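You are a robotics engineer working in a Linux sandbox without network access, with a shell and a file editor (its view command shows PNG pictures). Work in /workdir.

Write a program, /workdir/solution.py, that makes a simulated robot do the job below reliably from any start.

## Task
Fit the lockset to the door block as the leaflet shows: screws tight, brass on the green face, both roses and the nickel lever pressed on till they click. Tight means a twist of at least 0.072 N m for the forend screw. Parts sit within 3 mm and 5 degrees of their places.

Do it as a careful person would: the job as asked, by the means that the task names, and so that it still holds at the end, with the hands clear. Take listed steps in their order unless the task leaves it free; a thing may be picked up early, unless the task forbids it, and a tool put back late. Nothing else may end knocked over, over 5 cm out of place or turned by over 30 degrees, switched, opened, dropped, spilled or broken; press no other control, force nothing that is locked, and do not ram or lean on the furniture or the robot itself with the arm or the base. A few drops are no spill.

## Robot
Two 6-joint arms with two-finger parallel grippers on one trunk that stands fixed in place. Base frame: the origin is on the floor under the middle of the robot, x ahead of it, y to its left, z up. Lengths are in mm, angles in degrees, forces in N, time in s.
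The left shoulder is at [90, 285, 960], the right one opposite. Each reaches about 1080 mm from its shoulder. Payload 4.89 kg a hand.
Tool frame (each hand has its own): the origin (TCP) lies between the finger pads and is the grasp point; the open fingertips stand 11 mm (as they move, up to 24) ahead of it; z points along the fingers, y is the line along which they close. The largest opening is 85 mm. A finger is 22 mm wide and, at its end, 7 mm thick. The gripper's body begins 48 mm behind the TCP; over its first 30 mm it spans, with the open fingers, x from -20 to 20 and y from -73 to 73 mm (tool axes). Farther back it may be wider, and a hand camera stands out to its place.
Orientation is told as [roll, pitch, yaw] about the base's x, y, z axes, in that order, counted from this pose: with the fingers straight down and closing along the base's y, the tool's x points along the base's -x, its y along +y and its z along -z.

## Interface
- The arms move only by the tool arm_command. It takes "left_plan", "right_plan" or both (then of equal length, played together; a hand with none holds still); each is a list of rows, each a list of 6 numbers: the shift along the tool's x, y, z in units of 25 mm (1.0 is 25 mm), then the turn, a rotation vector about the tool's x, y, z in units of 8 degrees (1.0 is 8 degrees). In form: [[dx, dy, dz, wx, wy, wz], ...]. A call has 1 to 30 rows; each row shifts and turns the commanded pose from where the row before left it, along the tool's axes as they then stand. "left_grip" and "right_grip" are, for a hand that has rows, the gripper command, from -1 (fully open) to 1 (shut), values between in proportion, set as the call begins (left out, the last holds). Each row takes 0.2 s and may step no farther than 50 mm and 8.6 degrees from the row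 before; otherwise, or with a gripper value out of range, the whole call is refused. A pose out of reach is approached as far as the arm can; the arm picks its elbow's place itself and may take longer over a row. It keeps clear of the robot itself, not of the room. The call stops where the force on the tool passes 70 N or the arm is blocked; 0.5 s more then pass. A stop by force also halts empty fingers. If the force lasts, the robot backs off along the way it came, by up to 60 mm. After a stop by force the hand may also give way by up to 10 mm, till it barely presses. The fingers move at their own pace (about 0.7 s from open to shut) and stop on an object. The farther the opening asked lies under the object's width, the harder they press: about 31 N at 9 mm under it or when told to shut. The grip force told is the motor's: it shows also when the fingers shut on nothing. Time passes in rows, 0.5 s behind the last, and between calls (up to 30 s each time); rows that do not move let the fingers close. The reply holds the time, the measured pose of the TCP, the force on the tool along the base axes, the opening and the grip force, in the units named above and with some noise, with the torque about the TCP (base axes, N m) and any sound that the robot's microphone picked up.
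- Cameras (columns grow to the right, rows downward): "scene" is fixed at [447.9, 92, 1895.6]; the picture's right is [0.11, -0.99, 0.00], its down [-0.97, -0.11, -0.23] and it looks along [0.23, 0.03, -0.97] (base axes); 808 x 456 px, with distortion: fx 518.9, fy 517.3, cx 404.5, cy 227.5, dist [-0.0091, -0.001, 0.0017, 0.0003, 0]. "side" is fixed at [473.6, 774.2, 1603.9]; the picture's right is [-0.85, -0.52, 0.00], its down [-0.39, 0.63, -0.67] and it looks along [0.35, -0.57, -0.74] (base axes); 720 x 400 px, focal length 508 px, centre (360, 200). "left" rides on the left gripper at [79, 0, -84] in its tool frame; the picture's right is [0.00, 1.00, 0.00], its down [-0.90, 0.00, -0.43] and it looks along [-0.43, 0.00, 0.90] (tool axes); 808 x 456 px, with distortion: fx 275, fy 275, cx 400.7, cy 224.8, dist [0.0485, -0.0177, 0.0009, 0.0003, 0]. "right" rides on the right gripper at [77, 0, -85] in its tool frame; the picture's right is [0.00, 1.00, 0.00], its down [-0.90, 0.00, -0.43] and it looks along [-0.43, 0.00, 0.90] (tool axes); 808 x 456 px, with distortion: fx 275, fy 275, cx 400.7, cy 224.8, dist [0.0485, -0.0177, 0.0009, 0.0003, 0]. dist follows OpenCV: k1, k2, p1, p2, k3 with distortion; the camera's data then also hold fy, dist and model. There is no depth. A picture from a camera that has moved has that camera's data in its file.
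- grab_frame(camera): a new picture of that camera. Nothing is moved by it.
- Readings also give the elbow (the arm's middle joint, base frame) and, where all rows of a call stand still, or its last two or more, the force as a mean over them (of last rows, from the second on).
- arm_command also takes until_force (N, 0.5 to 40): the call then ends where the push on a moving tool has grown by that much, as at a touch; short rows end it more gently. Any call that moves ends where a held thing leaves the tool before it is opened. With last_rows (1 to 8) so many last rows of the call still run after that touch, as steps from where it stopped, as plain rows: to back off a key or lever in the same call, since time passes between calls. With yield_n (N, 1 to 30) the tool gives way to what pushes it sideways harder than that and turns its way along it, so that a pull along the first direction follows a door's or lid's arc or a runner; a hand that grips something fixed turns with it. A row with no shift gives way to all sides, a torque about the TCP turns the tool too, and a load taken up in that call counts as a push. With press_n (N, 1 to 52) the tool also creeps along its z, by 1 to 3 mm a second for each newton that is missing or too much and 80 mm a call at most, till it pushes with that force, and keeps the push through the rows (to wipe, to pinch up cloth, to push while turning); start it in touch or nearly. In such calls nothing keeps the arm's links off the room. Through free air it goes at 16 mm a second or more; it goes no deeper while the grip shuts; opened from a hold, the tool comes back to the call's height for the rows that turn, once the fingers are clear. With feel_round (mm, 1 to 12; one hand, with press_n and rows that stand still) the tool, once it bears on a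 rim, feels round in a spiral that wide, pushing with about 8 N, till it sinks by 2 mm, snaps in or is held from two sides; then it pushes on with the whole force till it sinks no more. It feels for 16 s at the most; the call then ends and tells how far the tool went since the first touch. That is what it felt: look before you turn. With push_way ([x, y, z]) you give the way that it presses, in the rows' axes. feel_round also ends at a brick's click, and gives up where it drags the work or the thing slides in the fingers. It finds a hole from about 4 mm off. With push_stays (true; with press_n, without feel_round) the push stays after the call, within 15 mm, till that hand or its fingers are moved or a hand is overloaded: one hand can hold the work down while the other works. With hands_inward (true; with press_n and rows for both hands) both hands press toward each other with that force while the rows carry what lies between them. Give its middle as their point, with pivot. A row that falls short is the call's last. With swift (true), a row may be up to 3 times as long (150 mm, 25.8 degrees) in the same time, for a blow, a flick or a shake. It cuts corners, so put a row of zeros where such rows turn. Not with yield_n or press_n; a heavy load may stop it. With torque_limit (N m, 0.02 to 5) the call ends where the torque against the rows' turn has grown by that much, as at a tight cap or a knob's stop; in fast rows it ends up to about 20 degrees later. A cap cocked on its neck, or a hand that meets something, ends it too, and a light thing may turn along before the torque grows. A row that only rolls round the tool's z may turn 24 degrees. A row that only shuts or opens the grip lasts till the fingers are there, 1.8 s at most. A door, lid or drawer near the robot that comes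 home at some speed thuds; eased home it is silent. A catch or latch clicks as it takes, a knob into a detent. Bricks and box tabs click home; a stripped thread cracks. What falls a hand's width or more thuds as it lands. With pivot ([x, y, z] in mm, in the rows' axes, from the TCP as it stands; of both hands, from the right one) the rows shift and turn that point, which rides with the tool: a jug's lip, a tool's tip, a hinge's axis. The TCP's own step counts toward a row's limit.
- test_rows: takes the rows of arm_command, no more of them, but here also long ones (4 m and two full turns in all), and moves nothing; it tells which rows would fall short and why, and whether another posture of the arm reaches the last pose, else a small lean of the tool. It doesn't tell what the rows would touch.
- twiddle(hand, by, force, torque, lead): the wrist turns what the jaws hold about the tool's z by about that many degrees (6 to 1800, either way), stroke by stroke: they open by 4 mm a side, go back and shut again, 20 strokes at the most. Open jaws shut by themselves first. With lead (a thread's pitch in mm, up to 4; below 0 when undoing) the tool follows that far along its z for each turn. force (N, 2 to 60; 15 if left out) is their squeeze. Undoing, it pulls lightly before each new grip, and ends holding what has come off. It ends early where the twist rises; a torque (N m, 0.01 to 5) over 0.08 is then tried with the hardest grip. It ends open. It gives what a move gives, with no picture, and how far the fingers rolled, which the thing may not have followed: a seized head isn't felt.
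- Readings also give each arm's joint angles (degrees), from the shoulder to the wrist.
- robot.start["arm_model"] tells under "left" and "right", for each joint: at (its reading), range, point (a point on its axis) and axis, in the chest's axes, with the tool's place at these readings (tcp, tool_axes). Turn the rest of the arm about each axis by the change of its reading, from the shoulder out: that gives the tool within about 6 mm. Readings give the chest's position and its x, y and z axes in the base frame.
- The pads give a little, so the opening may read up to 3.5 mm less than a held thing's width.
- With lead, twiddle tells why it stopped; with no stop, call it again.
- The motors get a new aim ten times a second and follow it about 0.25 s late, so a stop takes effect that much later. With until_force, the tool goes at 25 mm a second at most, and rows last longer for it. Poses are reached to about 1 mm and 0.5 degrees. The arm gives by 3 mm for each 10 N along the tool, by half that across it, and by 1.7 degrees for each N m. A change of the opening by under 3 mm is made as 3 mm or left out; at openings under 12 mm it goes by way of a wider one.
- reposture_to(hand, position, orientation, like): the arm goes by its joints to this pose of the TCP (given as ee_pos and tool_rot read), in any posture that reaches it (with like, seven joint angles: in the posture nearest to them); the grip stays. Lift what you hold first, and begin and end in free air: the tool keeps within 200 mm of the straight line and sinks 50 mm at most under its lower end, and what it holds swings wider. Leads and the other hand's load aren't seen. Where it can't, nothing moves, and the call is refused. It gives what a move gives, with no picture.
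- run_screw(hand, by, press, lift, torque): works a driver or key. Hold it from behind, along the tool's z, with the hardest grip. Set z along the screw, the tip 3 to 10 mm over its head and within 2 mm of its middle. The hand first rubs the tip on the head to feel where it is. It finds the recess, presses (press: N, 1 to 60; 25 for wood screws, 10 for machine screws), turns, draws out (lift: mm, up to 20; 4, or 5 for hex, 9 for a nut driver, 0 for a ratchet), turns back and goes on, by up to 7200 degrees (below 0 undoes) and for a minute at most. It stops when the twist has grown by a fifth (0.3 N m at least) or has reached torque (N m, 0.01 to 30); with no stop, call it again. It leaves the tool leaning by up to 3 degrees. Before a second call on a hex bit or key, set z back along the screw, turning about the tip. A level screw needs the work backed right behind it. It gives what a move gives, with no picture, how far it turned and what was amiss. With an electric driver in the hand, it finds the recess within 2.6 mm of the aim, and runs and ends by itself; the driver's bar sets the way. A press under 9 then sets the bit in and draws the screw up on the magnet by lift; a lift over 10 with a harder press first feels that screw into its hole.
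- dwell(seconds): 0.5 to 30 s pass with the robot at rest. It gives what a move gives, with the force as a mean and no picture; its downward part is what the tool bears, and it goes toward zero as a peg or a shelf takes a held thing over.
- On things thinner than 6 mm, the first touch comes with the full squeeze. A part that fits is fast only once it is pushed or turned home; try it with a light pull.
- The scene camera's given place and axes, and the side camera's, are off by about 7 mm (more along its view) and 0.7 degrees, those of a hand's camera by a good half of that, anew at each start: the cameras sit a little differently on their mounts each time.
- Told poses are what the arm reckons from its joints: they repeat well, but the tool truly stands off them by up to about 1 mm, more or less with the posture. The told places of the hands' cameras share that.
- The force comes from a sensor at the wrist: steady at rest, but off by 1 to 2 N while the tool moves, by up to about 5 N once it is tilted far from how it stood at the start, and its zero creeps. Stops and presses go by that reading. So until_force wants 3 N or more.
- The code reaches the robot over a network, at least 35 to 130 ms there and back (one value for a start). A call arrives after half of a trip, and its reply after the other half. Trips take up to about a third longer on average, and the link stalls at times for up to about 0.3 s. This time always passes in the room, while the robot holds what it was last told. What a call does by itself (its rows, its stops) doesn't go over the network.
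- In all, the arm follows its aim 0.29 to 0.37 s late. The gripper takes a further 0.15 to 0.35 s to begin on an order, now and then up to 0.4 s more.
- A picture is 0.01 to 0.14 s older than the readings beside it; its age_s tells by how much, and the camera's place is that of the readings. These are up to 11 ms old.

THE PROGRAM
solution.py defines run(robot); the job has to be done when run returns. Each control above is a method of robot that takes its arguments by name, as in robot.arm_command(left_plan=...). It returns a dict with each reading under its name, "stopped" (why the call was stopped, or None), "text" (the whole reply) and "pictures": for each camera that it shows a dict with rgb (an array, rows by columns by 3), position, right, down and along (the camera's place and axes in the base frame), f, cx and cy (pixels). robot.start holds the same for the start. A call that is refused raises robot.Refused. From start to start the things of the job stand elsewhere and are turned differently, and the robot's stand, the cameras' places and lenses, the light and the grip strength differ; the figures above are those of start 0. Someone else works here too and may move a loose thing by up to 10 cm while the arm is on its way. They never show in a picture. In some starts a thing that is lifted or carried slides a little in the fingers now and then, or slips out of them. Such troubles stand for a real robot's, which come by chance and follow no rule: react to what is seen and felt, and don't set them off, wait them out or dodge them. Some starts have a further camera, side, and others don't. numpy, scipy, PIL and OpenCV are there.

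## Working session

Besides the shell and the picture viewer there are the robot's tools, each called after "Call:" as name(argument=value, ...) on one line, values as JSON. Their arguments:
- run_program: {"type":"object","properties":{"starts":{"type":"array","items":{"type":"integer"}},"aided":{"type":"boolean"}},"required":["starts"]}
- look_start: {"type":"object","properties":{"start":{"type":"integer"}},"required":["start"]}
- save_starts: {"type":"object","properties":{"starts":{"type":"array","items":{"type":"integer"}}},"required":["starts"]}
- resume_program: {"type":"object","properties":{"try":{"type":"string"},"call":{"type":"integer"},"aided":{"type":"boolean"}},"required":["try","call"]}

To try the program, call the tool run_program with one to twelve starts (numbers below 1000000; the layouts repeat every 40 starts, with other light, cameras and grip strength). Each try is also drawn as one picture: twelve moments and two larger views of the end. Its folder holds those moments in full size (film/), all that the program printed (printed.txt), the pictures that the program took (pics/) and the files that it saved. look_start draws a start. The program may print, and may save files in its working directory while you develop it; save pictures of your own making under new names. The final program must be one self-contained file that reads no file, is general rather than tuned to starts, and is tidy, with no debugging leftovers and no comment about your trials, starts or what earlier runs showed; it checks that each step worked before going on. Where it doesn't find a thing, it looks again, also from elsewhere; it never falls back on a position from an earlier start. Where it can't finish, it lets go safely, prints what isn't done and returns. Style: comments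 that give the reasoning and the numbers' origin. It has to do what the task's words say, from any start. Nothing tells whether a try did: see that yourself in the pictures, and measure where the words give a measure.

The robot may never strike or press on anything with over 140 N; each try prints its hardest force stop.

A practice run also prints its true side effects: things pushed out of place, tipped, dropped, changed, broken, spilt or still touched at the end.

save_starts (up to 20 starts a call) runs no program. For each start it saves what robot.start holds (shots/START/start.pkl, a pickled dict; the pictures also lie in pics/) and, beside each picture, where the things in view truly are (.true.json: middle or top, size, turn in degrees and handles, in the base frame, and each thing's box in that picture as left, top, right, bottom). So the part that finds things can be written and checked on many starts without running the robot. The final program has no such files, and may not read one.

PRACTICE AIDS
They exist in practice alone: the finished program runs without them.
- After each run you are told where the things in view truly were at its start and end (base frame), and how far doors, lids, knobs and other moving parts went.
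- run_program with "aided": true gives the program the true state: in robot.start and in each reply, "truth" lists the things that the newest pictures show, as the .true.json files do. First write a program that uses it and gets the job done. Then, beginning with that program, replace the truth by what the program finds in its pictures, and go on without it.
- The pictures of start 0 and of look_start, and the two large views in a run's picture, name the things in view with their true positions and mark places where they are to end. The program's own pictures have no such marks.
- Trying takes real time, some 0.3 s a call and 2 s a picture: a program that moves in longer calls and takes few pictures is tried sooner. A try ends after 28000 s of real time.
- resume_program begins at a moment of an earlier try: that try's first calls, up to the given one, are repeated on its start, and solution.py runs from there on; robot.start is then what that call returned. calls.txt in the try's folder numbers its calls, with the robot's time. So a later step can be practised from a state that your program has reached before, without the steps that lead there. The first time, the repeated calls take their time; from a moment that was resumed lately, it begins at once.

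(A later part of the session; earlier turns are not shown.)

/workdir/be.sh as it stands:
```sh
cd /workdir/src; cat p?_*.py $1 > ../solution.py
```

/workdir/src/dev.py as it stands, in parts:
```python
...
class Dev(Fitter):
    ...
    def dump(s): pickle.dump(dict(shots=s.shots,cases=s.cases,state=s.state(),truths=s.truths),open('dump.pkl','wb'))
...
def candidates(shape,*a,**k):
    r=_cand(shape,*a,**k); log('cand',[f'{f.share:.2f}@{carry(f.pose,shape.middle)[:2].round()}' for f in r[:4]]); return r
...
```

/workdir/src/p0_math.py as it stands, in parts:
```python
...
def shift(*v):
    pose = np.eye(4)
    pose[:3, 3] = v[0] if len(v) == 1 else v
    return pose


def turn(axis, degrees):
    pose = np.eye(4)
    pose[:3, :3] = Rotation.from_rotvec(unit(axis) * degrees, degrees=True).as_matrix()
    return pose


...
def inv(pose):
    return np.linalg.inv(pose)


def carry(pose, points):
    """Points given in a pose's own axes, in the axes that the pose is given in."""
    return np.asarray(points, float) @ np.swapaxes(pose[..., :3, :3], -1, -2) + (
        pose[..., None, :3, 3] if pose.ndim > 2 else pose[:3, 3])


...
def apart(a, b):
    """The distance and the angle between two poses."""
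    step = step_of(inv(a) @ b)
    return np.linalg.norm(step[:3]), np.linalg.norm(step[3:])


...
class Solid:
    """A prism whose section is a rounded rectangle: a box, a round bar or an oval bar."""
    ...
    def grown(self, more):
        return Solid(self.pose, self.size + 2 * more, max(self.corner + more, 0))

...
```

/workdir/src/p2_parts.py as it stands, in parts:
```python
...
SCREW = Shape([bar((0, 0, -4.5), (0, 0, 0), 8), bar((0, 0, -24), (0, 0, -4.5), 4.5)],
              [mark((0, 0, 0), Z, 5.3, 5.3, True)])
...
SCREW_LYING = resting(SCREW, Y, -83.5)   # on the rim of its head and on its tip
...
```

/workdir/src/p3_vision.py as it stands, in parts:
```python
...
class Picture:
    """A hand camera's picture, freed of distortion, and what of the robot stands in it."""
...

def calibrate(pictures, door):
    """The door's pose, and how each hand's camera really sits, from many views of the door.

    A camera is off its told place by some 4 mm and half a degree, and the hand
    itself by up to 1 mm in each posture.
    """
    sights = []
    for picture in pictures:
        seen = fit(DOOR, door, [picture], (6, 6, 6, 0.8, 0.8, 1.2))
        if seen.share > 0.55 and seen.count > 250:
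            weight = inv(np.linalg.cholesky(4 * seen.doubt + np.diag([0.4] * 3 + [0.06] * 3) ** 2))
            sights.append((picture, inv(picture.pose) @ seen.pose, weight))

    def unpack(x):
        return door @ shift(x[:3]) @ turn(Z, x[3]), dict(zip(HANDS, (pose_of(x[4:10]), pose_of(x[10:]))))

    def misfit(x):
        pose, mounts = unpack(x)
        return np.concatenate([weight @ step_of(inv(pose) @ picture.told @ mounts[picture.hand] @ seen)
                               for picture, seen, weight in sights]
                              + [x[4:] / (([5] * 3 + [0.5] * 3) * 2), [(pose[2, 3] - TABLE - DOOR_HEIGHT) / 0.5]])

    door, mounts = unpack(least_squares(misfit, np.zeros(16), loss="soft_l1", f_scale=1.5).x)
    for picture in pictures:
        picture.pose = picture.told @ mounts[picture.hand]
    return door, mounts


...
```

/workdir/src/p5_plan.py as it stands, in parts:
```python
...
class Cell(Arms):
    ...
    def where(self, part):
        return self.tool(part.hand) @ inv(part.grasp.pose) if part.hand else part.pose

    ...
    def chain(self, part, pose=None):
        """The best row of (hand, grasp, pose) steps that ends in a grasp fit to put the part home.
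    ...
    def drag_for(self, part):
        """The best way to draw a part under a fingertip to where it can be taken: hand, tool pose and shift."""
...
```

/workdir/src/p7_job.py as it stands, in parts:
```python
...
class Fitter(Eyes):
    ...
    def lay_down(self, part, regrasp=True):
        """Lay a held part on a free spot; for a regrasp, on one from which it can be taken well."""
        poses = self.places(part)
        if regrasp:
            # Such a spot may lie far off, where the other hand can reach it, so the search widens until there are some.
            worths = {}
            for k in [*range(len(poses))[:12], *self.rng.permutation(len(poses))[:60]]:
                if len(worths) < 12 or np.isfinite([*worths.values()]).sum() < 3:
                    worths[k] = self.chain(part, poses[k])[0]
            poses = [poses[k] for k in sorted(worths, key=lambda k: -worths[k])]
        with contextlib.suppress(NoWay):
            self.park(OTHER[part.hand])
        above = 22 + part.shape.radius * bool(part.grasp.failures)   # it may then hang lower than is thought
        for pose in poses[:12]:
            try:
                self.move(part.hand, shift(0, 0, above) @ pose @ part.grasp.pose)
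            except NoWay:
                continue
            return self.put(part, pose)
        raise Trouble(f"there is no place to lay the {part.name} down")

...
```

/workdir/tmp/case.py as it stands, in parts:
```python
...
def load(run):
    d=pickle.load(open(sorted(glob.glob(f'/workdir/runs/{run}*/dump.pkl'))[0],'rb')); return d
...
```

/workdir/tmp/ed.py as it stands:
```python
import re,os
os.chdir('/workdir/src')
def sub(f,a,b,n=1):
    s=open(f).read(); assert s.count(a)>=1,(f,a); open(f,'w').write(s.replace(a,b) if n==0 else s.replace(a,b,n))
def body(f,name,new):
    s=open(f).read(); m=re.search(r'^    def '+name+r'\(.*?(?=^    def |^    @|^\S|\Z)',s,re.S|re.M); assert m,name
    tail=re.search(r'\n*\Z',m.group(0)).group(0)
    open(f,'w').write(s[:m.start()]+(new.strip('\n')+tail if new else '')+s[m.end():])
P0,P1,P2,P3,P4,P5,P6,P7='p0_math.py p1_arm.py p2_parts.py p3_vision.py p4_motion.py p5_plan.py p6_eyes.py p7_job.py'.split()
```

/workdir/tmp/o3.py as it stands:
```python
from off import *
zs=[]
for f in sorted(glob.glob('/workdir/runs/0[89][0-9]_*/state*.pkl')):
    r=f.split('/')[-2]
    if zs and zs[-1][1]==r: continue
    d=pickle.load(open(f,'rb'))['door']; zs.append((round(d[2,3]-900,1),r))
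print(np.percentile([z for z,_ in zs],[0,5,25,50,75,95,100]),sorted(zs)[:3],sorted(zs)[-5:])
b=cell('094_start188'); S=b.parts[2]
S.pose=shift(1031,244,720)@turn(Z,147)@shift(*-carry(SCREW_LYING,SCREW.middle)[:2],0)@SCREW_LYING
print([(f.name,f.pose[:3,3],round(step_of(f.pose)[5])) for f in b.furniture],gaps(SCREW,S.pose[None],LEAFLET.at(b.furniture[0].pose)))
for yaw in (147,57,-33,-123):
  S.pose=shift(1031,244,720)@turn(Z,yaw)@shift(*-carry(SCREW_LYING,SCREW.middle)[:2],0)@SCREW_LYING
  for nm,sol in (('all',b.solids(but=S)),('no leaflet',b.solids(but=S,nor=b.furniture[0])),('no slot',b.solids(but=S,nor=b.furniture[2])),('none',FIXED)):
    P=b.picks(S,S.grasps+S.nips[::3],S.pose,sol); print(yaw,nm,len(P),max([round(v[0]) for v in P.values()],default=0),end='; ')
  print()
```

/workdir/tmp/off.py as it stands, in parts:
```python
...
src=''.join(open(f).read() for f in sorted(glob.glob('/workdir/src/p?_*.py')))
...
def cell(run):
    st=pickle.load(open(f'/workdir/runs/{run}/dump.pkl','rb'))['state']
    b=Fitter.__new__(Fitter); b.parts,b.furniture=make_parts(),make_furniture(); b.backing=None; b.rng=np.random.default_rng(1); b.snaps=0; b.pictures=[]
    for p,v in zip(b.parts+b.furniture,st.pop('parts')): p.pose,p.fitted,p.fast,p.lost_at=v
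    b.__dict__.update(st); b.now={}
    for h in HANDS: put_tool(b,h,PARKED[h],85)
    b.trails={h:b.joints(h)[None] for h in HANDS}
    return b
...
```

```bash
cd /workdir; cat src/p4_motion.py; cat src/dev.py
```

```text
# ---------------------------------------------------------------------------
# Moving without touching anything.
# ---------------------------------------------------------------------------

# The trunk and the beam that bears the arms, and the table as an endless slab.
FIXED = [bar((0, 0, 0), (0, 0, 1050), 400), box((-150, 180), (-500, 500), (700, 900)),
         box((250, 3000), (-3000, 3000), (0, TABLE))]
JOINT_COST = np.array([1.6, 1.6, 1.2, 0.8, 0.8, 0.5])  # about how far a degree moves things


def arm_balls(hand, joints, tool_balls):
    """Centres (for each row of joints) and radii of the balls of an arm and its hand."""
    points, tool = forward(hand, joints)
    return (np.concatenate([LINK_WEIGHTS @ points, carry(tool, tool_balls[:, :3])], 1),
            np.r_[LINK_RADII + 8, tool_balls[:, 3]])


class Space:
    """What one arm, with these balls riding on its tool, has to keep clear of."""

    def __init__(self, hand, tool_balls, solids, other=None):
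        self.hand, self.tool_balls, self.solids, self.other = hand, tool_balls, Solids(solids), other

    def clearance(self, joints, grasping=False):
        """The narrowest gap for each row of joint angles; negative where it touches.

        In a grasp the fingers are placed far more exactly than the rest, so their gaps
        then count several times over, and those of the links less than half.
        """
        centres, radii = arm_balls(self.hand, joints, self.tool_balls)
        first = 7  # the upper arm stays far from everything but the other arm
        gaps = self.solids.distance(centres[:, first:]) - radii[first:]
        riding = len(LINK_RADII)
        if grasping:
            links, fingers, _ = np.split(gaps, [riding - first, riding - first + FINGER_BALLS], axis=1)
            links[links > 0] *= 0.4
            fingers *= 10
        gap = gaps.min(1)
        own = np.linalg.norm(centres[:, riding:, None] - centres[:, None, 2:LONG_LINKS:2], axis=-1)
        gap = np.minimum(gap, (own - radii[riding:, None] - radii[2:LONG_LINKS:2]).min((1, 2)) + 10)
        if self.other is not None:
            between = cdist(centres.reshape(-1, 3), self.other[:, :3]) - self.other[:, 3]
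            gap = np.minimum(gap, (between.min(1).reshape(len(centres), -1) - radii).min(1))
        return gap

    def route(self, start, goal, known, rng, over=None):
        """Joint angles to pass through from start to goal, or None.

        The shortest way through a cloud of postures, the known ones among them, is sought,
        and its legs are only tested when they come up.  The berth narrows toward the two
        ends as far as these themselves are hemmed in.  If over is a box, the tool stays
        in it, or as near to it as at the ends.
        """
        ends = np.array([start, goal])
        end_gap, end_tool = self.clearance(ends), forward(self.hand, ends)[1]
        over = over and Solids([over])

        def free(joints, berth):
            places = forward(self.hand, joints)[1][:, :3, 3]
            away = cdist(places, end_tool[:, :3, 3])
            clear = self.clearance(joints) >= np.minimum(berth, (end_gap - 1.5 + berth / 120 * away).min(1))
            return clear & (not over or over.distance(places) < max(0, *over.distance(end_tool[:, :3, 3]) + 10))

        def leg_free(a, b, berth):
            count = math.ceil(np.abs((b - a) * JOINT_COST).max() * 9 / berth) + 2
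            return free(np.linspace(a, b, count), berth).all()

        if leg_free(start, goal, 18):
            return ends
        lifted = joints_for(self.hand, np.array([
            shift(-inward, 0, up) @ tool @ shift(0, 0, -back) for tool in end_tool
            for up, back, inward in ((0, 50, 0), (0, 110, 0), (60, 0, 0), (60, 50, 20), (130, 0, 30),
                                     (130, 60, 60), (220, 40, 120), (60, 120, 100))]))
        # The rounds without a random spread find the way back out of a narrow place, which a crowd would hide.
        for spread, berth in ((12, 18), (30, 18), (0, 10), (16, 10), (24, 10), (0, 5)):
            nodes = np.r_[known, lifted]
            if spread:
                between = start + rng.uniform(-0.1, 1.1, (150, 6)) * (goal - start) + rng.normal(0, spread, (150, 6))
                by_the_ends = np.repeat(ends, 30, 0) + rng.normal(0, spread / 2, (60, 6))
                nodes = np.r_[nodes, between - [0, 10, 0, 0, 0, 0], by_the_ends]
            nodes = nodes[leeway(nodes) > 0]
            nodes = np.r_[ends, nodes[free(nodes, berth)]]
            cost = cdist(nodes * JOINT_COST, nodes * JOINT_COST) + 3
            tested = set()
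            for _ in range(400):
                length, before = dijkstra(cost, indices=0, return_predecessors=True)
                if not np.isfinite(length[1]):
                    break
                path = [1]
                while path[0]:
                    path.insert(0, before[path[0]])
                for a, b in zip(path, path[1:]):
                    if (a, b) not in tested and not leg_free(nodes[a], nodes[b], berth):
                        cost[a, b] = cost[b, a] = 0
                        break
                    tested.add((a, b))
                else:
                    return nodes[path]
        return None


class Arms:
    """The robot's controls, in poses."""

    def __init__(self, robot):
        self.robot, self.now = robot, robot.start
        self.snaps = 0    # how many fits have been heard to snap, less those that have popped apart

    def call(self, control, **arguments):
        try:
            reply = getattr(self.robot, control)(**arguments)
        except self.robot.Refused as refusal:
            raise Trouble(f"the robot refused {control}: {refusal}") from refusal
        self.now = {**self.now, **reply}
        heard = str(reply.get("heard"))
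        self.snaps += ("snap" in heard or "click" in heard) - ("pop" in heard)
        return reply

    def tool(self, hand):
        pose = shift(self.now[hand + "_ee_pos"])
        pose[:3, :3] = Rotation.from_euler("xyz", self.now[hand + "_tool_rot"], degrees=True).as_matrix() @ TOOL_DOWN
        return pose

    def joints(self, hand):
        return np.delete(np.array(self.now[hand + "_joint angles"], float), 2)

    def opening(self, hand):
        return self.now[hand + "_opening"]

    def play(self, hand, poses, opening=None, still=1, start=None, **options):
        """Send the tool through these poses, one row each.  Returns why it stopped, or None.

        Rows count from the commanded pose: start tells that pose where a load holds the tool off it.
        """
        poses = [self.tool(hand) if start is None else start, *poses]
        rows = [(step_of(inv(a) @ b) / [25, 25, 25, 8, 8, 8]).tolist() for a, b in zip(poses, poses[1:])]
        rows += [[0.0] * 6] * still
        if opening is not None:
            options[hand + "_grip"] = float(np.clip(1 - 2 * opening / 85, -1, 1))
        for first in range(0, len(rows), 30):
            reply = self.call("arm_command", **{hand + "_plan": rows[first:first + 30]}, **options)
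            if reply["stopped"] or "out of reach" in reply["text"]:
                return reply["stopped"] or "out of reach"
        return None

    def grip(self, hand, opening):
        self.play(hand, [], opening)
        return self.opening(hand)

    def straight(self, hand, pose, step=20.0, **options):
        distance, angle = apart(self.tool(hand), pose)
        count = max(1, math.ceil(distance / step), math.ceil(angle / 6))
        return self.play(hand, line(self.tool(hand), pose, count), **options)

    def settle(self, hand, pose, point=None, **options):
        """Go to a pose as exactly as can be.  Returns why the hand stopped, or None.

        The tool stands on a grid of about 1.1 mm and half a degree.  So a small error is
        only corrected in part, lest it hop to and fro; and what is left, square to the
        z axis of the pose point (in the tool's axes), is taken out there by a slight turn.
        """
        stopped = self.straight(hand, pose, 5.0, still=2, **options)
        for _ in range(3):
            if not stopped and apart(self.tool(hand), pose)[0] > 0.8:
                stopped = self.play(hand, line(self.tool(hand), pose, 5)[2:3], still=2, **options)
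        for _ in range(2 * (point is not None)):
            error = carry(inv(self.tool(hand) @ point), (pose @ point)[:3, 3])[:2]
            if not stopped and np.linalg.norm(error) > 0.25:
                swing = np.cross(point[:3, 3], point[:3, :2].T) * math.pi / 180
                degrees = swing.T @ np.linalg.solve(swing @ swing.T + 0.02 * np.eye(2), error)
                stopped = self.play(hand, [self.tool(hand) @ pose_of(np.r_[0 * Z, degrees])], still=2, **options)
        return stopped

    def press(self, hand, way, force, rows=8, **options):
        """Press along a way, given in the base frame."""
        push_way = (way @ self.tool(hand)[:3, :3]).tolist()
        return self.play(hand, [], still=rows, press_n=force, push_way=push_way, **options)

    def follow(self, hand, path, opening=None):
        """Go through these joint angles, in rows as long as the robot takes them.

        The arm follows late, and would cut the corners if it did not pause at each.
        """
        poses = []
        start = joints_for(hand, self.tool(hand))
        for a, b in zip([start, *path[1:-1]], path[1:]):
            count = max(1, math.ceil(np.abs(b - a).max() / 8))
            while True:
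                leg = forward(hand, np.linspace(a, b, count + 1))[1]
                steps = np.array([apart(p, q) for p, q in zip(leg, leg[1:])])
                excess = (steps / [45, 8]).max()
                if excess <= 1:
                    break
                count = math.ceil(count * excess)
            poses += [*leg[1:], leg[-1], leg[-1]]
        return self.play(hand, poses, opening, still=0)

# ---- DEV ----
import pickle,time,traceback
np.set_printoptions(precision=1,suppress=True,linewidth=250)
CEN={'brass lever':(45.5,0,-15.5),'nickel lever':(45.5,0,27.75),'thumbturn cylinder':(0,0,-9),'mortise lock':(0,0,-30.3),'forend screw':(0,0,-12),'brass rose':(0,0,5),'nickel rose':(0,0,5),'leaflet':(96,0,0),'tool block':(42,0,159),'slotted block':(0,0,22),'drilled block':(0,0,9)}
GRIP=[]; LOG=open('log.txt','w'); DEPTH=[0]; B=[None]
def log(*a): print(f"{B[0].calls:4d} {B[0].now['time']:6.0f}",' '*DEPTH[0]+' '.join(str(x) for x in a),file=LOG,flush=True)
def short(x):
    if isinstance(x,Part): return x.name
    if isinstance(x,np.ndarray) and x.shape==(4,4): return str(x[:3,3])
    if isinstance(x,Grasp): return f'G(w{x.width:.0f} z{x.pose[:3,2].round(2).tolist()} f{int(x.fits)})'
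    if isinstance(x,Fit): return f'Fit({x.pose[:3,3]} {x.share:.2f} n{x.count})'
    if isinstance(x,(float,np.floating)): return f'{x:.1f}'
    if isinstance(x,Picture): return f'pic{x.n}{x.hand[0]}'
    if isinstance(x,(list,tuple)): return '['+' '.join(short(y) for y in x[:4])+']'
    if isinstance(x,np.ndarray) and x.size>6: return 'arr'
    return str(x)
_fit=fit; FITS=[]
def fit(shape,pose,pictures,spread,others=(),axes=None):
    f=_fit(shape,pose,pictures,spread,others,axes); FITS.append((f,pose,shape,pictures,spread,list(others),axes)); del FITS[:-2]; return f
class Dev(Fitter):
    calls=0; npic=0
    def __init__(s,robot):
        B[0]=s; s.truths={}; s.shots=[]; s.cases=[]; super().__init__(robot)
    def call(s,control,**a):
        s.calls+=1
        try: r=super().call(control,**a)
        except Trouble as e:
            h=a.get('hand') or ('left' if 'left_plan' in a else 'right'); log('!! SLIP?',h,s.tool(h)[:3,3],'door',carry(inv(s.door),s.tool(h)[:3,3]),s.now.get('stopped'),s.now.get('heard'),[l[:40] for l in s.now['text'].split('\n') if 'row' in l],len(a.get(h+'_plan',[]))); raise
        finally:
            for t in s.now.get('truth',[]) if control=='grab_frame' else []:
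                L=s.truths.setdefault(t['name'],[])
                if t['name']!='forend screw': L.clear()
                L[:]=[t]+[u for u in L if np.linalg.norm(np.subtract(t['centre'],u['centre']))>3]
        if control!='grab_frame':
            keys=('time','left_','right_','chest','left j','right j','pictures','truth')
            ex=' | '.join(l for l in r['text'].split('\n') if not l.startswith(keys))
            ex=ex.replace('the force on the tool changed by as much as was asked; the commanded pose now lies on the row\'s line, as far along as the tool got','TOUCH')
            h=a.get('hand') or ('left' if 'left_plan' in a else 'right')
            GRIP.append(r[h+'_grip_force'])
            if ex.strip() or 'press_n' in a: log('*',h[0],s.tool(h)[:3,3],'F',r[h+'_contact_force'],'T',r[h+'_ft_torque'][2],'op',s.opening(h),ex[:330])
        return r
    def snap(s,h):
        p=super().snap(h); p.n=s.npic; s.npic+=1
        shot=dict(s.now['pictures'][h]); shot['rgb']=cv2.imencode('.png',shot['rgb'])[1]
        s.shots.append((h,shot,[(x.pose,x.size,x.corner) for x in p.robot_solids])); return p
    def err(s,part,pose):
        n='forend screw' if part.shape is SCREW else part.name; m='electric cross screwdriver' if n=='tool block' else n
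        if pose is None or n not in CEN or not s.truths.get(m): return ''
        c=carry(pose,CEN[n]); return 'E'+str(min((c-t['centre'] for t in s.truths[m]),key=np.linalg.norm))
    def state(s):
        return dict(door=s.door,mounts=s.mounts,lenses=s.lenses,glare=s.glare,unknown=s.unknown,parts=[(p.pose,p.fitted,p.fast,p.lost_at) for p in s.parts+s.furniture])
    def dump(s): pickle.dump(dict(shots=s.shots,cases=s.cases,state=s.state(),truths=s.truths),open('dump.pkl','wb'))
def wrap(name):
    f=getattr(Fitter,name)
    def g(s,*a,**k):
        part=next((x for x in a if isinstance(x,Part)),None); quiet=name in ('twist','remeasure','stayed','gauge','register','refit','push','ratchet','feel_head','chain','seek','grip')
        if name=='fit_part' and not any(s.held(h) for h in HANDS): pickle.dump(s.state(),open(f'state{s.calls}.pkl','wb'))
        if not quiet: log('>',name,*[short(x) for x in a])
        DEPTH[0]+=1
        try: r=f(s,*a,**k)
        except Trouble as e: log('!',name,e); raise
        finally: DEPTH[0]-=1
        if name in ('gauge','register','refit','inspect'):
            F,pose,shape,pics,spread,others,axes=FITS[-1] if FITS else (None,)*7
            if F is not None: s.cases.append(dict(kind=name,part=part.name,pose=pose,fit=F.pose,share=F.share,pics=[(p.n,p.pose) for p in pics],spread=spread,axes=axes,others=[(x.pose,x.size,x.corner) for x in others],shape=([(x.pose,x.size,x.corner) for x in shape.solids],[(x.pose,x.size,x.corner) for x in shape.marks])))
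            c=f'c{len(s.cases)-1}'
            if name=='refit': log('refit',part.name,c,short(a[1]),short(r),s.err(part,r.pose))
            elif name=='register': log('reg',c,short(a[0]),f'{F.share:.2f} n{F.count}',step_of(inv(axes)@r@axes))
            elif name=='gauge': log('gauge',c,short(a[1]),f'{F.share:.2f} n{F.count} step',step_of(inv(pose)@F.pose),'rel',step_of(inv(min(s.homes(part),key=lambda H:apart(H,F.pose)[1]))@F.pose),s.err(part,F.pose))
            else: log('inspect',c,short(r),f'{F.share:.2f} n{F.count}',s.err(part,part.pose),[t['centre'] for t in s.truths.get(part.name,[])])
        elif name=='seek': log('seek',part.name,len(a[1]),short(part.pose),s.err(part,part.pose))
        elif name=='remeasure': log('remeasure',short(a[1]),short(a[2]),short(r),'tilt',short(np.degrees(np.arccos(np.clip(r.pose[2,2],-1,1)))),s.err(part,r.pose))
        elif name=='ratchet':
            T=s.robot.grab_frame(camera=a[0]).get('truth',[]); s.calls+=1; log(name,*a[2:5],'=',r,'n',len(s.lows),'hops',s.hops,'lean %.1f door %.2f low %.2f..%.2f fxy %.1f'%(s.lean,DOORZ[0],min(s.lows,default=9),max(s.lows[-8:],default=9),max(s.fxy[-8:],default=0)),'g',max(GRIP[-6:]),[t['yaw'] for t in T if 'forend screw' in t['name'] and np.linalg.norm(np.subtract(t['centre'],a[1][4,:3,3]))<60])
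        elif name=='twist': log('twist',short(r),f'{FITS[-1][0].share:.2f} n{FITS[-1][0].count}',[t['centre'] for t in s.truths.get(part.name,[])])
        elif name=='feel_head': log(name,'%.2f'%r,'top %.2f'%(r+a[1][4,2,3]-fingertip(0)))
        elif name=='chain': log('chain',short(r[0]),''.join(x[0][0] for x in r[1] or []))
        elif quiet: log(name,*[short(x) for x in a],'=',short(r))
        return r
    setattr(Dev,name,g)
_settle=Fitter.settle
def settle(s,h,pose,point=None,**o):
    r=_settle(s,h,pose,point,**o); log('settle',step_of(inv(pose@(np.eye(4) if point is None else point))@s.tool(h)@(np.eye(4) if point is None else point)),r); return r
Dev.settle=settle
for n in 'survey seek remeasure stayed find refit register gauge inspect take put lay_down hand_over aim push insert press_on press_home ratchet feel_head tighten twist fasten slide clear_way make_room drag fit_part chain grip'.split(): wrap(n)
_fd=Fitter.feel_door; DOORZ=[None]
def feel_door(s,h,stroke):
    r=_fd(s,h,stroke); DOORZ[0]=r; s.lows=[]; s.hops=0; s.fz=[]; s.fxy=[]; s.lean=np.degrees(np.arccos(min(-stroke[0,2,2],1))); return r
Dev.feel_door=feel_door
_play=Fitter.play; HOV=[0]
def play(s,h,poses,*a,**k):
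    r=_play(s,h,poses,*a,**k); F=s.now[h+'_contact_force']
    if k.get('start') is not None or HOV[0]:
        kind='hop' if HOV[0] else 'ret' if 'until_force' in k else 'stroke'; s.hops+=HOV[0]; low=lowest(s.tool(h))-DOORZ[0]
        if kind=='stroke': s.lows.append(low); s.fxy.append(np.hypot(*F[:2]))
        log('grip c',kind,'low %.2f'%low,(s.tool(h)-poses[-1])[:2,3],F,s.now[h+'_ft_torque'][2],s.opening(h))
    return r
Dev.play=play
_hover=Fitter.hover
def hover(s,*a):
    HOV[0]=1
    try: _hover(s,*a)
    finally: HOV[0]=0
Dev.hover=hover
_cand=candidates
def candidates(shape,*a,**k):
    r=_cand(shape,*a,**k); log('cand',[f'{f.share:.2f}@{carry(f.pose,shape.middle)[:2].round()}' for f in r[:4]]); return r
STATE=None; CALL0=0
def run(robot):
    b=Dev(robot) if STATE is None else None; t=time.process_time()
    try:
        if STATE is not None:
            st=pickle.loads(STATE); robot.start.setdefault('pictures',{}); b=Dev(robot); b.calls+=CALL0
            for p,v in zip(b.parts+b.furniture,st.pop('parts')): p.pose,p.fitted,p.fast,p.lost_at=v
            st.pop('block_was',0); b.__dict__.update(st); b.survey=lambda:None; fp=b.fit_part; done=[p for p in b.parts if p.fitted and p.fast]
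            b.fit_part=lambda p: None if p in done else fp(p)
        left=b.work(); print('LEFT',left,'time',b.now['time'],'calls',b.calls,'pics',b.npic,'cpu',round(time.process_time()-t))
        if b.truths:
            b.call('grab_frame',camera='scene'); bad=[]
            for p in b.parts:
                e=b.err(p,b.door@p.home); v=np.array([float(x) for x in e[2:-1].split()]) if e else np.ones(3)*99
                if np.linalg.norm(v)>2.6: bad.append(p.name+e)
            import resource; print('OFF',bad,'grip',max(GRIP,default=0),'MB',resource.getrusage(0).ru_maxrss//1024)
    except Exception: print(traceback.format_exc())
    b.dump()
```

```bash
cd /workdir/tmp; cat > c1.py <<'E'
from off import *
import inspect as I
code=src[src.index('def calibrate('):src.index('def candidates(')]
exec(code.replace('def calibrate(','def cal2(').replace('DOOR_HEIGHT) / 0.5]','DOOR_HEIGHT) / 0.1]'),globals())
for run in sorted(glob.glob('/workdir/runs/094_*')):
    D=pickle.load(open(run+'/dump.pkl','rb'))
    T=[v for k,v in D['truths'].items() if 'door' in k]
    out=[]
    for f in (calibrate,cal2):
        P=[]
        for h,s,sol in D['shots'][:10]:
            s=dict(s); s['rgb']=cv2.imdecode(s['rgb'],1); P.append(Picture(h,s,[Solid(*x) for x in sol]))
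        d=D['state']['door'].copy(); d[2,3]=900
        for _ in range(2): d,m=f(P,d)
        out.append((d[:3,3],m['left'][:3,3],m['right'][:3,3]))
    print(run[-3:],T[0][0]['centre'] if T else None,*[f'{a} {b} {c} |' for a,b,c in out],flush=True)
E
time python c1.py
```

```text
180 None [769.9  79.4 900.7] [-1.1  0.3  1. ] [-1.1  1.9  1.1] | [770.   79.4 900. ] [-1.3  0.   1.5] [-1.2  1.5  1.5] |
181 None [770.1 -20.1 900.7] [-1.1  4.4  2.3] [ 2.8 -0.4 -1.5] | [770.2 -20.1 900.1] [-1.2  4.2  2.8] [ 2.9 -0.6 -1. ] |
182 None [770.5  30.6 900.4] [ 4.1 -1.4  3.7] [-0.6  1.1 -4.5] | [770.5  30.6 900. ] [ 4.2 -1.5  4.1] [-0.5  1.1 -4.2] |
183 None [821.1 -19.6 900. ] [-1.  -0.4  8.5] [-0.4 -3.6 -3. ] | [821.1 -19.6 900. ] [-1.  -0.3  8.5] [-0.4 -3.6 -3.1] |
184 None [720.5 130.2 900.6] [-1.6  2.2  2.4] [-2.5  2.1 -8.1] | [720.6 130.3 900. ] [-1.7  1.9  2.9] [-2.6  1.8 -7.6] |
185 None [769.1  80.5 902.4] [1.9 1.6 5.2] [ 0.3  6.6 -1.7] | [769.4  80.7 900.1] [1.6 0.4 7.3] [0.1 5.2 0.1] |
186 None [769.5 -69.4 900.1] [ 0.7 -3.6 -3.9] [-3.6 -0.7 -2.3] | [769.5 -69.4 900. ] [ 0.7 -3.7 -3.8] [-3.6 -0.8 -2.1] |
187 None [720.2  30.2 900.7] [ 0.5 -3.8  4.1] [ 1.8  2.1 -1. ] | [720.3  30.3 900.1] [ 0.6 -4.   4.6] [ 1.6  2.  -0.5] |
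188 None [719.5 230.4 900.8] [-0.5  1.4 -2.5] [-2.6 -2.7  5.4] | [719.5 230.4 900.1] [-0.3  1.3 -2. ] [-2.5 -3.2  5.9] |
189 None [819.4  79.7 900.5] [-1.5  2.9  2.8] [ 2.7  2.4 -6.5] | [819.5  79.7 900. ] [-1.4  2.7  3.1] [ 2.7  2.1 -6.1] |
real	0m29.752s
user	0m53.695s
sys	0m0.393s
```

```bash
cd /workdir; grep -n "lay_down\|SLIP\|> take\|> put\|fit_part\|  chain\|! " runs/094_start188/log.txt | cut -c1-170 | head -60; cd tmp; python o3.py 2>&1 | tail -6
```

```text
28:  48    146 > fit_part mortise lock
30:  48    146  chain 22.0 l
31:  48    146  > take mortise lock left G(w10 z[0.0, 0.0, -1.0] f1) [823.1 440.5 811.6]
40:  55    170  chain 22.0 l
56:  70    208 > fit_part far forend screw
57:  70    208  chain -inf 
58:  70    208  chain -inf 
59:  70    208  chain -inf 
60:  70    208  chain -inf 
62:  70    208  chain -inf 
63:  70    208  > take far forend screw left G(w12 z[-0.97, 0.05, 0.23] f0) [825.2 380.3 725.6]
72:  78    226  chain -inf 
73:  78    226  > lay_down far forend screw
74:  78    226   chain 14.0 l
75:  78    226   chain 17.4 l
76:  78    226   chain 13.0 l
77:  78    226   chain 12.4 l
78:  78    226   chain 12.0 l
79:  78    226   chain 4.0 l
80:  78    226   chain 19.1 l
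81:  78    226   chain 4.8 l
82:  78    226   chain 12.0 l
83:  78    226   chain 5.1 l
84:  78    226   chain 19.1 l
85:  78    226   chain 5.0 l
86:  79    232   > put far forend screw [825.8 352.9 725.7]
88:  82    237  chain 19.1 l
89:  82    237  > take far forend screw left G(w9 z[-0.97, 0.0, -0.24] f1) [826.3 353.2 725.7]
96:  91    250  chain 19.1 l
360: 363    808 > fit_part near forend screw
362: 363    808  chain -inf 
363: 363    808  > take near forend screw left G(w9 z[-0.97, 0.0, 0.23] f0) [886.4 245.5 724.6]
368: 371    822  chain -inf 
369: 371    822  > lay_down near forend screw
370: 371    822   chain 8.9 l
371: 371    822   chain 20.3 l
372: 371    822   chain 12.2 l
373: 371    822   chain 20.7 r
374: 371    822   chain 13.8 l
375: 371    822   chain 15.9 l
376: 371    822   chain 11.7 r
377: 371    822   chain 20.3 l
378: 371    822   chain 13.0 l
379: 371    822   chain 20.3 l
380: 371    822   chain 14.3 l
381: 371    822   chain 20.3 l
382: 372    827   !! SLIP? left [ 860.5  207.2 1018.7] door [141.  -23.3 117.9] stopped in row 17 (left hand): the held thing left the tool; the commanded pose is now the
383: 372    827   ! lay_down the near forend screw has slipped out of the left hand
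384: 372    827  ! fit_part the near forend screw has slipped out of the left hand
385: 372    827 > fit_part near forend screw
399: 386    863  chain -inf 
402: 386    863    ! slide the slotted block cannot be slid
404: 386    863    ! slide the tool block cannot be slid
405: 386    863   ! make_room no hand can get at the near forend screw
406: 386    863  ! fit_part no hand can get at the near forend screw
407: 386    863 > fit_part near forend screw
421: 410    928  chain -inf 
424: 410    928    ! slide the slotted block cannot be slid
426: 410    928    ! slide the tool block cannot be slid
427: 410    928   ! make_room no hand can get at the near forend screw
[-0.5 -0.   0.2  0.4  0.7  1.6  2.5] [(np.float64(-0.5), '089_start162'), (np.float64(-0.2), '090_start177'), (np.float64(-0.1), '085_start149')] [(np.float64(1.6), '084_start138'), (np.float64(1.6), '088_start150'), (np.float64(2.1), '089_start164'), (np.float64(2.5), '090_start179'), (np.float64(2.5), '094_start185')]
[('leaflet', array([971.8, 472.8, 721.3]), -2), ('tool block', array([ 831.5, -124.7,  719.3]), 79), ('slotted block', array([823.1, 440.7, 720.8]), 7), ('drilled block', array([629.8,  49.8, 721.1]), 90)] [6.9]
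147 all 0 0; 147 no leaflet 31 22; 147 no slot 0 0; 147 none 86 22; 
57 all 0 0; 57 no leaflet 29 22; 57 no slot 0 0; 57 none 82 22; 
-33 all 0 0; -33 no leaflet 27 22; -33 no slot 0 0; -33 none 83 22; 
-123 all 0 0; -123 no leaflet 29 22; -123 no slot 0 0; -123 none 83 22; 
```

```bash
cd /workdir/tmp; cat > e17.py <<'E'
from ed import *
sub(P3,"DOOR_HEIGHT) / 0.5]","DOOR_HEIGHT) / 0.15]")
sub(P7,"""            # Such a spot may lie far off, where the other hand can reach it, so the search widens until there are some.
""","""            # Such a spot may lie far off, where the other hand can reach it, so the search widens until there are some.
            # Of spots about as good, the nearest is taken.
""")
sub(P7,"worths[k] = self.chain(part, poses[k])[0]","worths[k] = self.chain(part, poses[k])[0] - apart(poses[k], self.where(part))[0] / 80")
E
python e17.py; cat > o4.py <<'E'
from off import *
import time
b=cell('094_start188'); S=b.parts[2]
orig=b.solids
for yaw in (147,57):
  S.pose=shift(1031,244,720)@turn(Z,yaw)@shift(*-carry(SCREW_LYING,SCREW.middle)[:2],0)@SCREW_LYING
  for less in (0,1.5,3):
    b.solids=lambda **k:[s.grown(-less) for s in orig(**k)]
    t=time.time()
    try: h,T,w=b.drag_for(S); print(yaw,less,h,T[:3,2].round(2),w.round(),'%.0fs'%(time.time()-t))
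    except NoWay as e: print(yaw,less,e,'%.0fs'%(time.time()-t))
print(carry(inv(b.furniture[0].pose),carry(S.pose,SCREW.middle)), b.furniture[0].pose)
E
python o4.py
```

```text
147 0 no hand can get at the near forend screw 0s
147 1.5 no hand can get at the near forend screw 0s
147 3 no hand can get at the near forend screw 0s
57 0 no hand can get at the near forend screw 0s
57 1.5 no hand can get at the near forend screw 0s
57 3 no hand can get at the near forend screw 0s
[  67.7 -226.4    3. ] [[  1.    0.    0.  971.8]
 [ -0.    1.   -0.  472.8]
 [ -0.    0.    1.  721.3]
 [  0.    0.    0.    1. ]]
```

```bash
cd /workdir; sh be.sh e_0.py; python tmp/lint.py; python -m py_compile solution.py && echo ok; wc solution.py; grep -n "open(\|pickle\|truth\|imwrite\|np.load\|np.save" solution.py; head -60 solution.py; cp solution.py clean_v3.py
```

```text
unused top run
unused local clearance {'fingers'}
0 2593 ', ".join(left) + "." if left else "The lockset is fitted.")\n'
ok
  2592  17950 139700 solution.py
"""Fit a lockset to a door block with two arms, in the order of its leaflet.

The lock goes into the mortise and is screwed fast; the nickel rose and the cylinder go on
the wooden face, the brass rose and lever on the green one, and the nickel lever comes last.
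Both handles hang down.

The hand cameras are calibrated on the door, and every thing is found by its outline.  Each
part is picked up, passed from hand to hand if its grasp will not do, measured in the hand
against the door, and pushed home by feel.  The screws are turned between the fingers, where
the wrist can measure their twist.  A part that is moved or slips away is sought anew.
"""

import collections
import contextlib
import copy
import functools
import itertools
import math

import cv2
import numpy as np
from scipy.ndimage import maximum_filter
from scipy.optimize import least_squares
from scipy.sparse.csgraph import dijkstra
from scipy.spatial.distance import cdist
from scipy.spatial.transform import Rotation

HANDS = ("left", "right")
OTHER = {"left": "right", "right": "left"}
X, Y, Z = np.eye(3)
CORNERS = np.array([[1, 1], [-1, 1], [-1, -1], [1, -1]])


class Trouble(Exception):
    """A step did not work out; the caller may try it another way."""


class NoWay(Trouble):
    """A move cannot be made, for want of reach or of room."""


# ---------------------------------------------------------------------------
# Poses are 4 x 4 matrices, in millimetres and degrees.
# ---------------------------------------------------------------------------

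def unit(v):
    v = np.asarray(v, float)
    return v / np.maximum(np.linalg.norm(v, axis=-1, keepdims=True), 1e-9)


def shift(*v):
    pose = np.eye(4)
    pose[:3, 3] = v[0] if len(v) == 1 else v
    return pose


def turn(axis, degrees):
    pose = np.eye(4)
    pose[:3, :3] = Rotation.from_rotvec(unit(axis) * degrees, degrees=True).as_matrix()
    return pose
```

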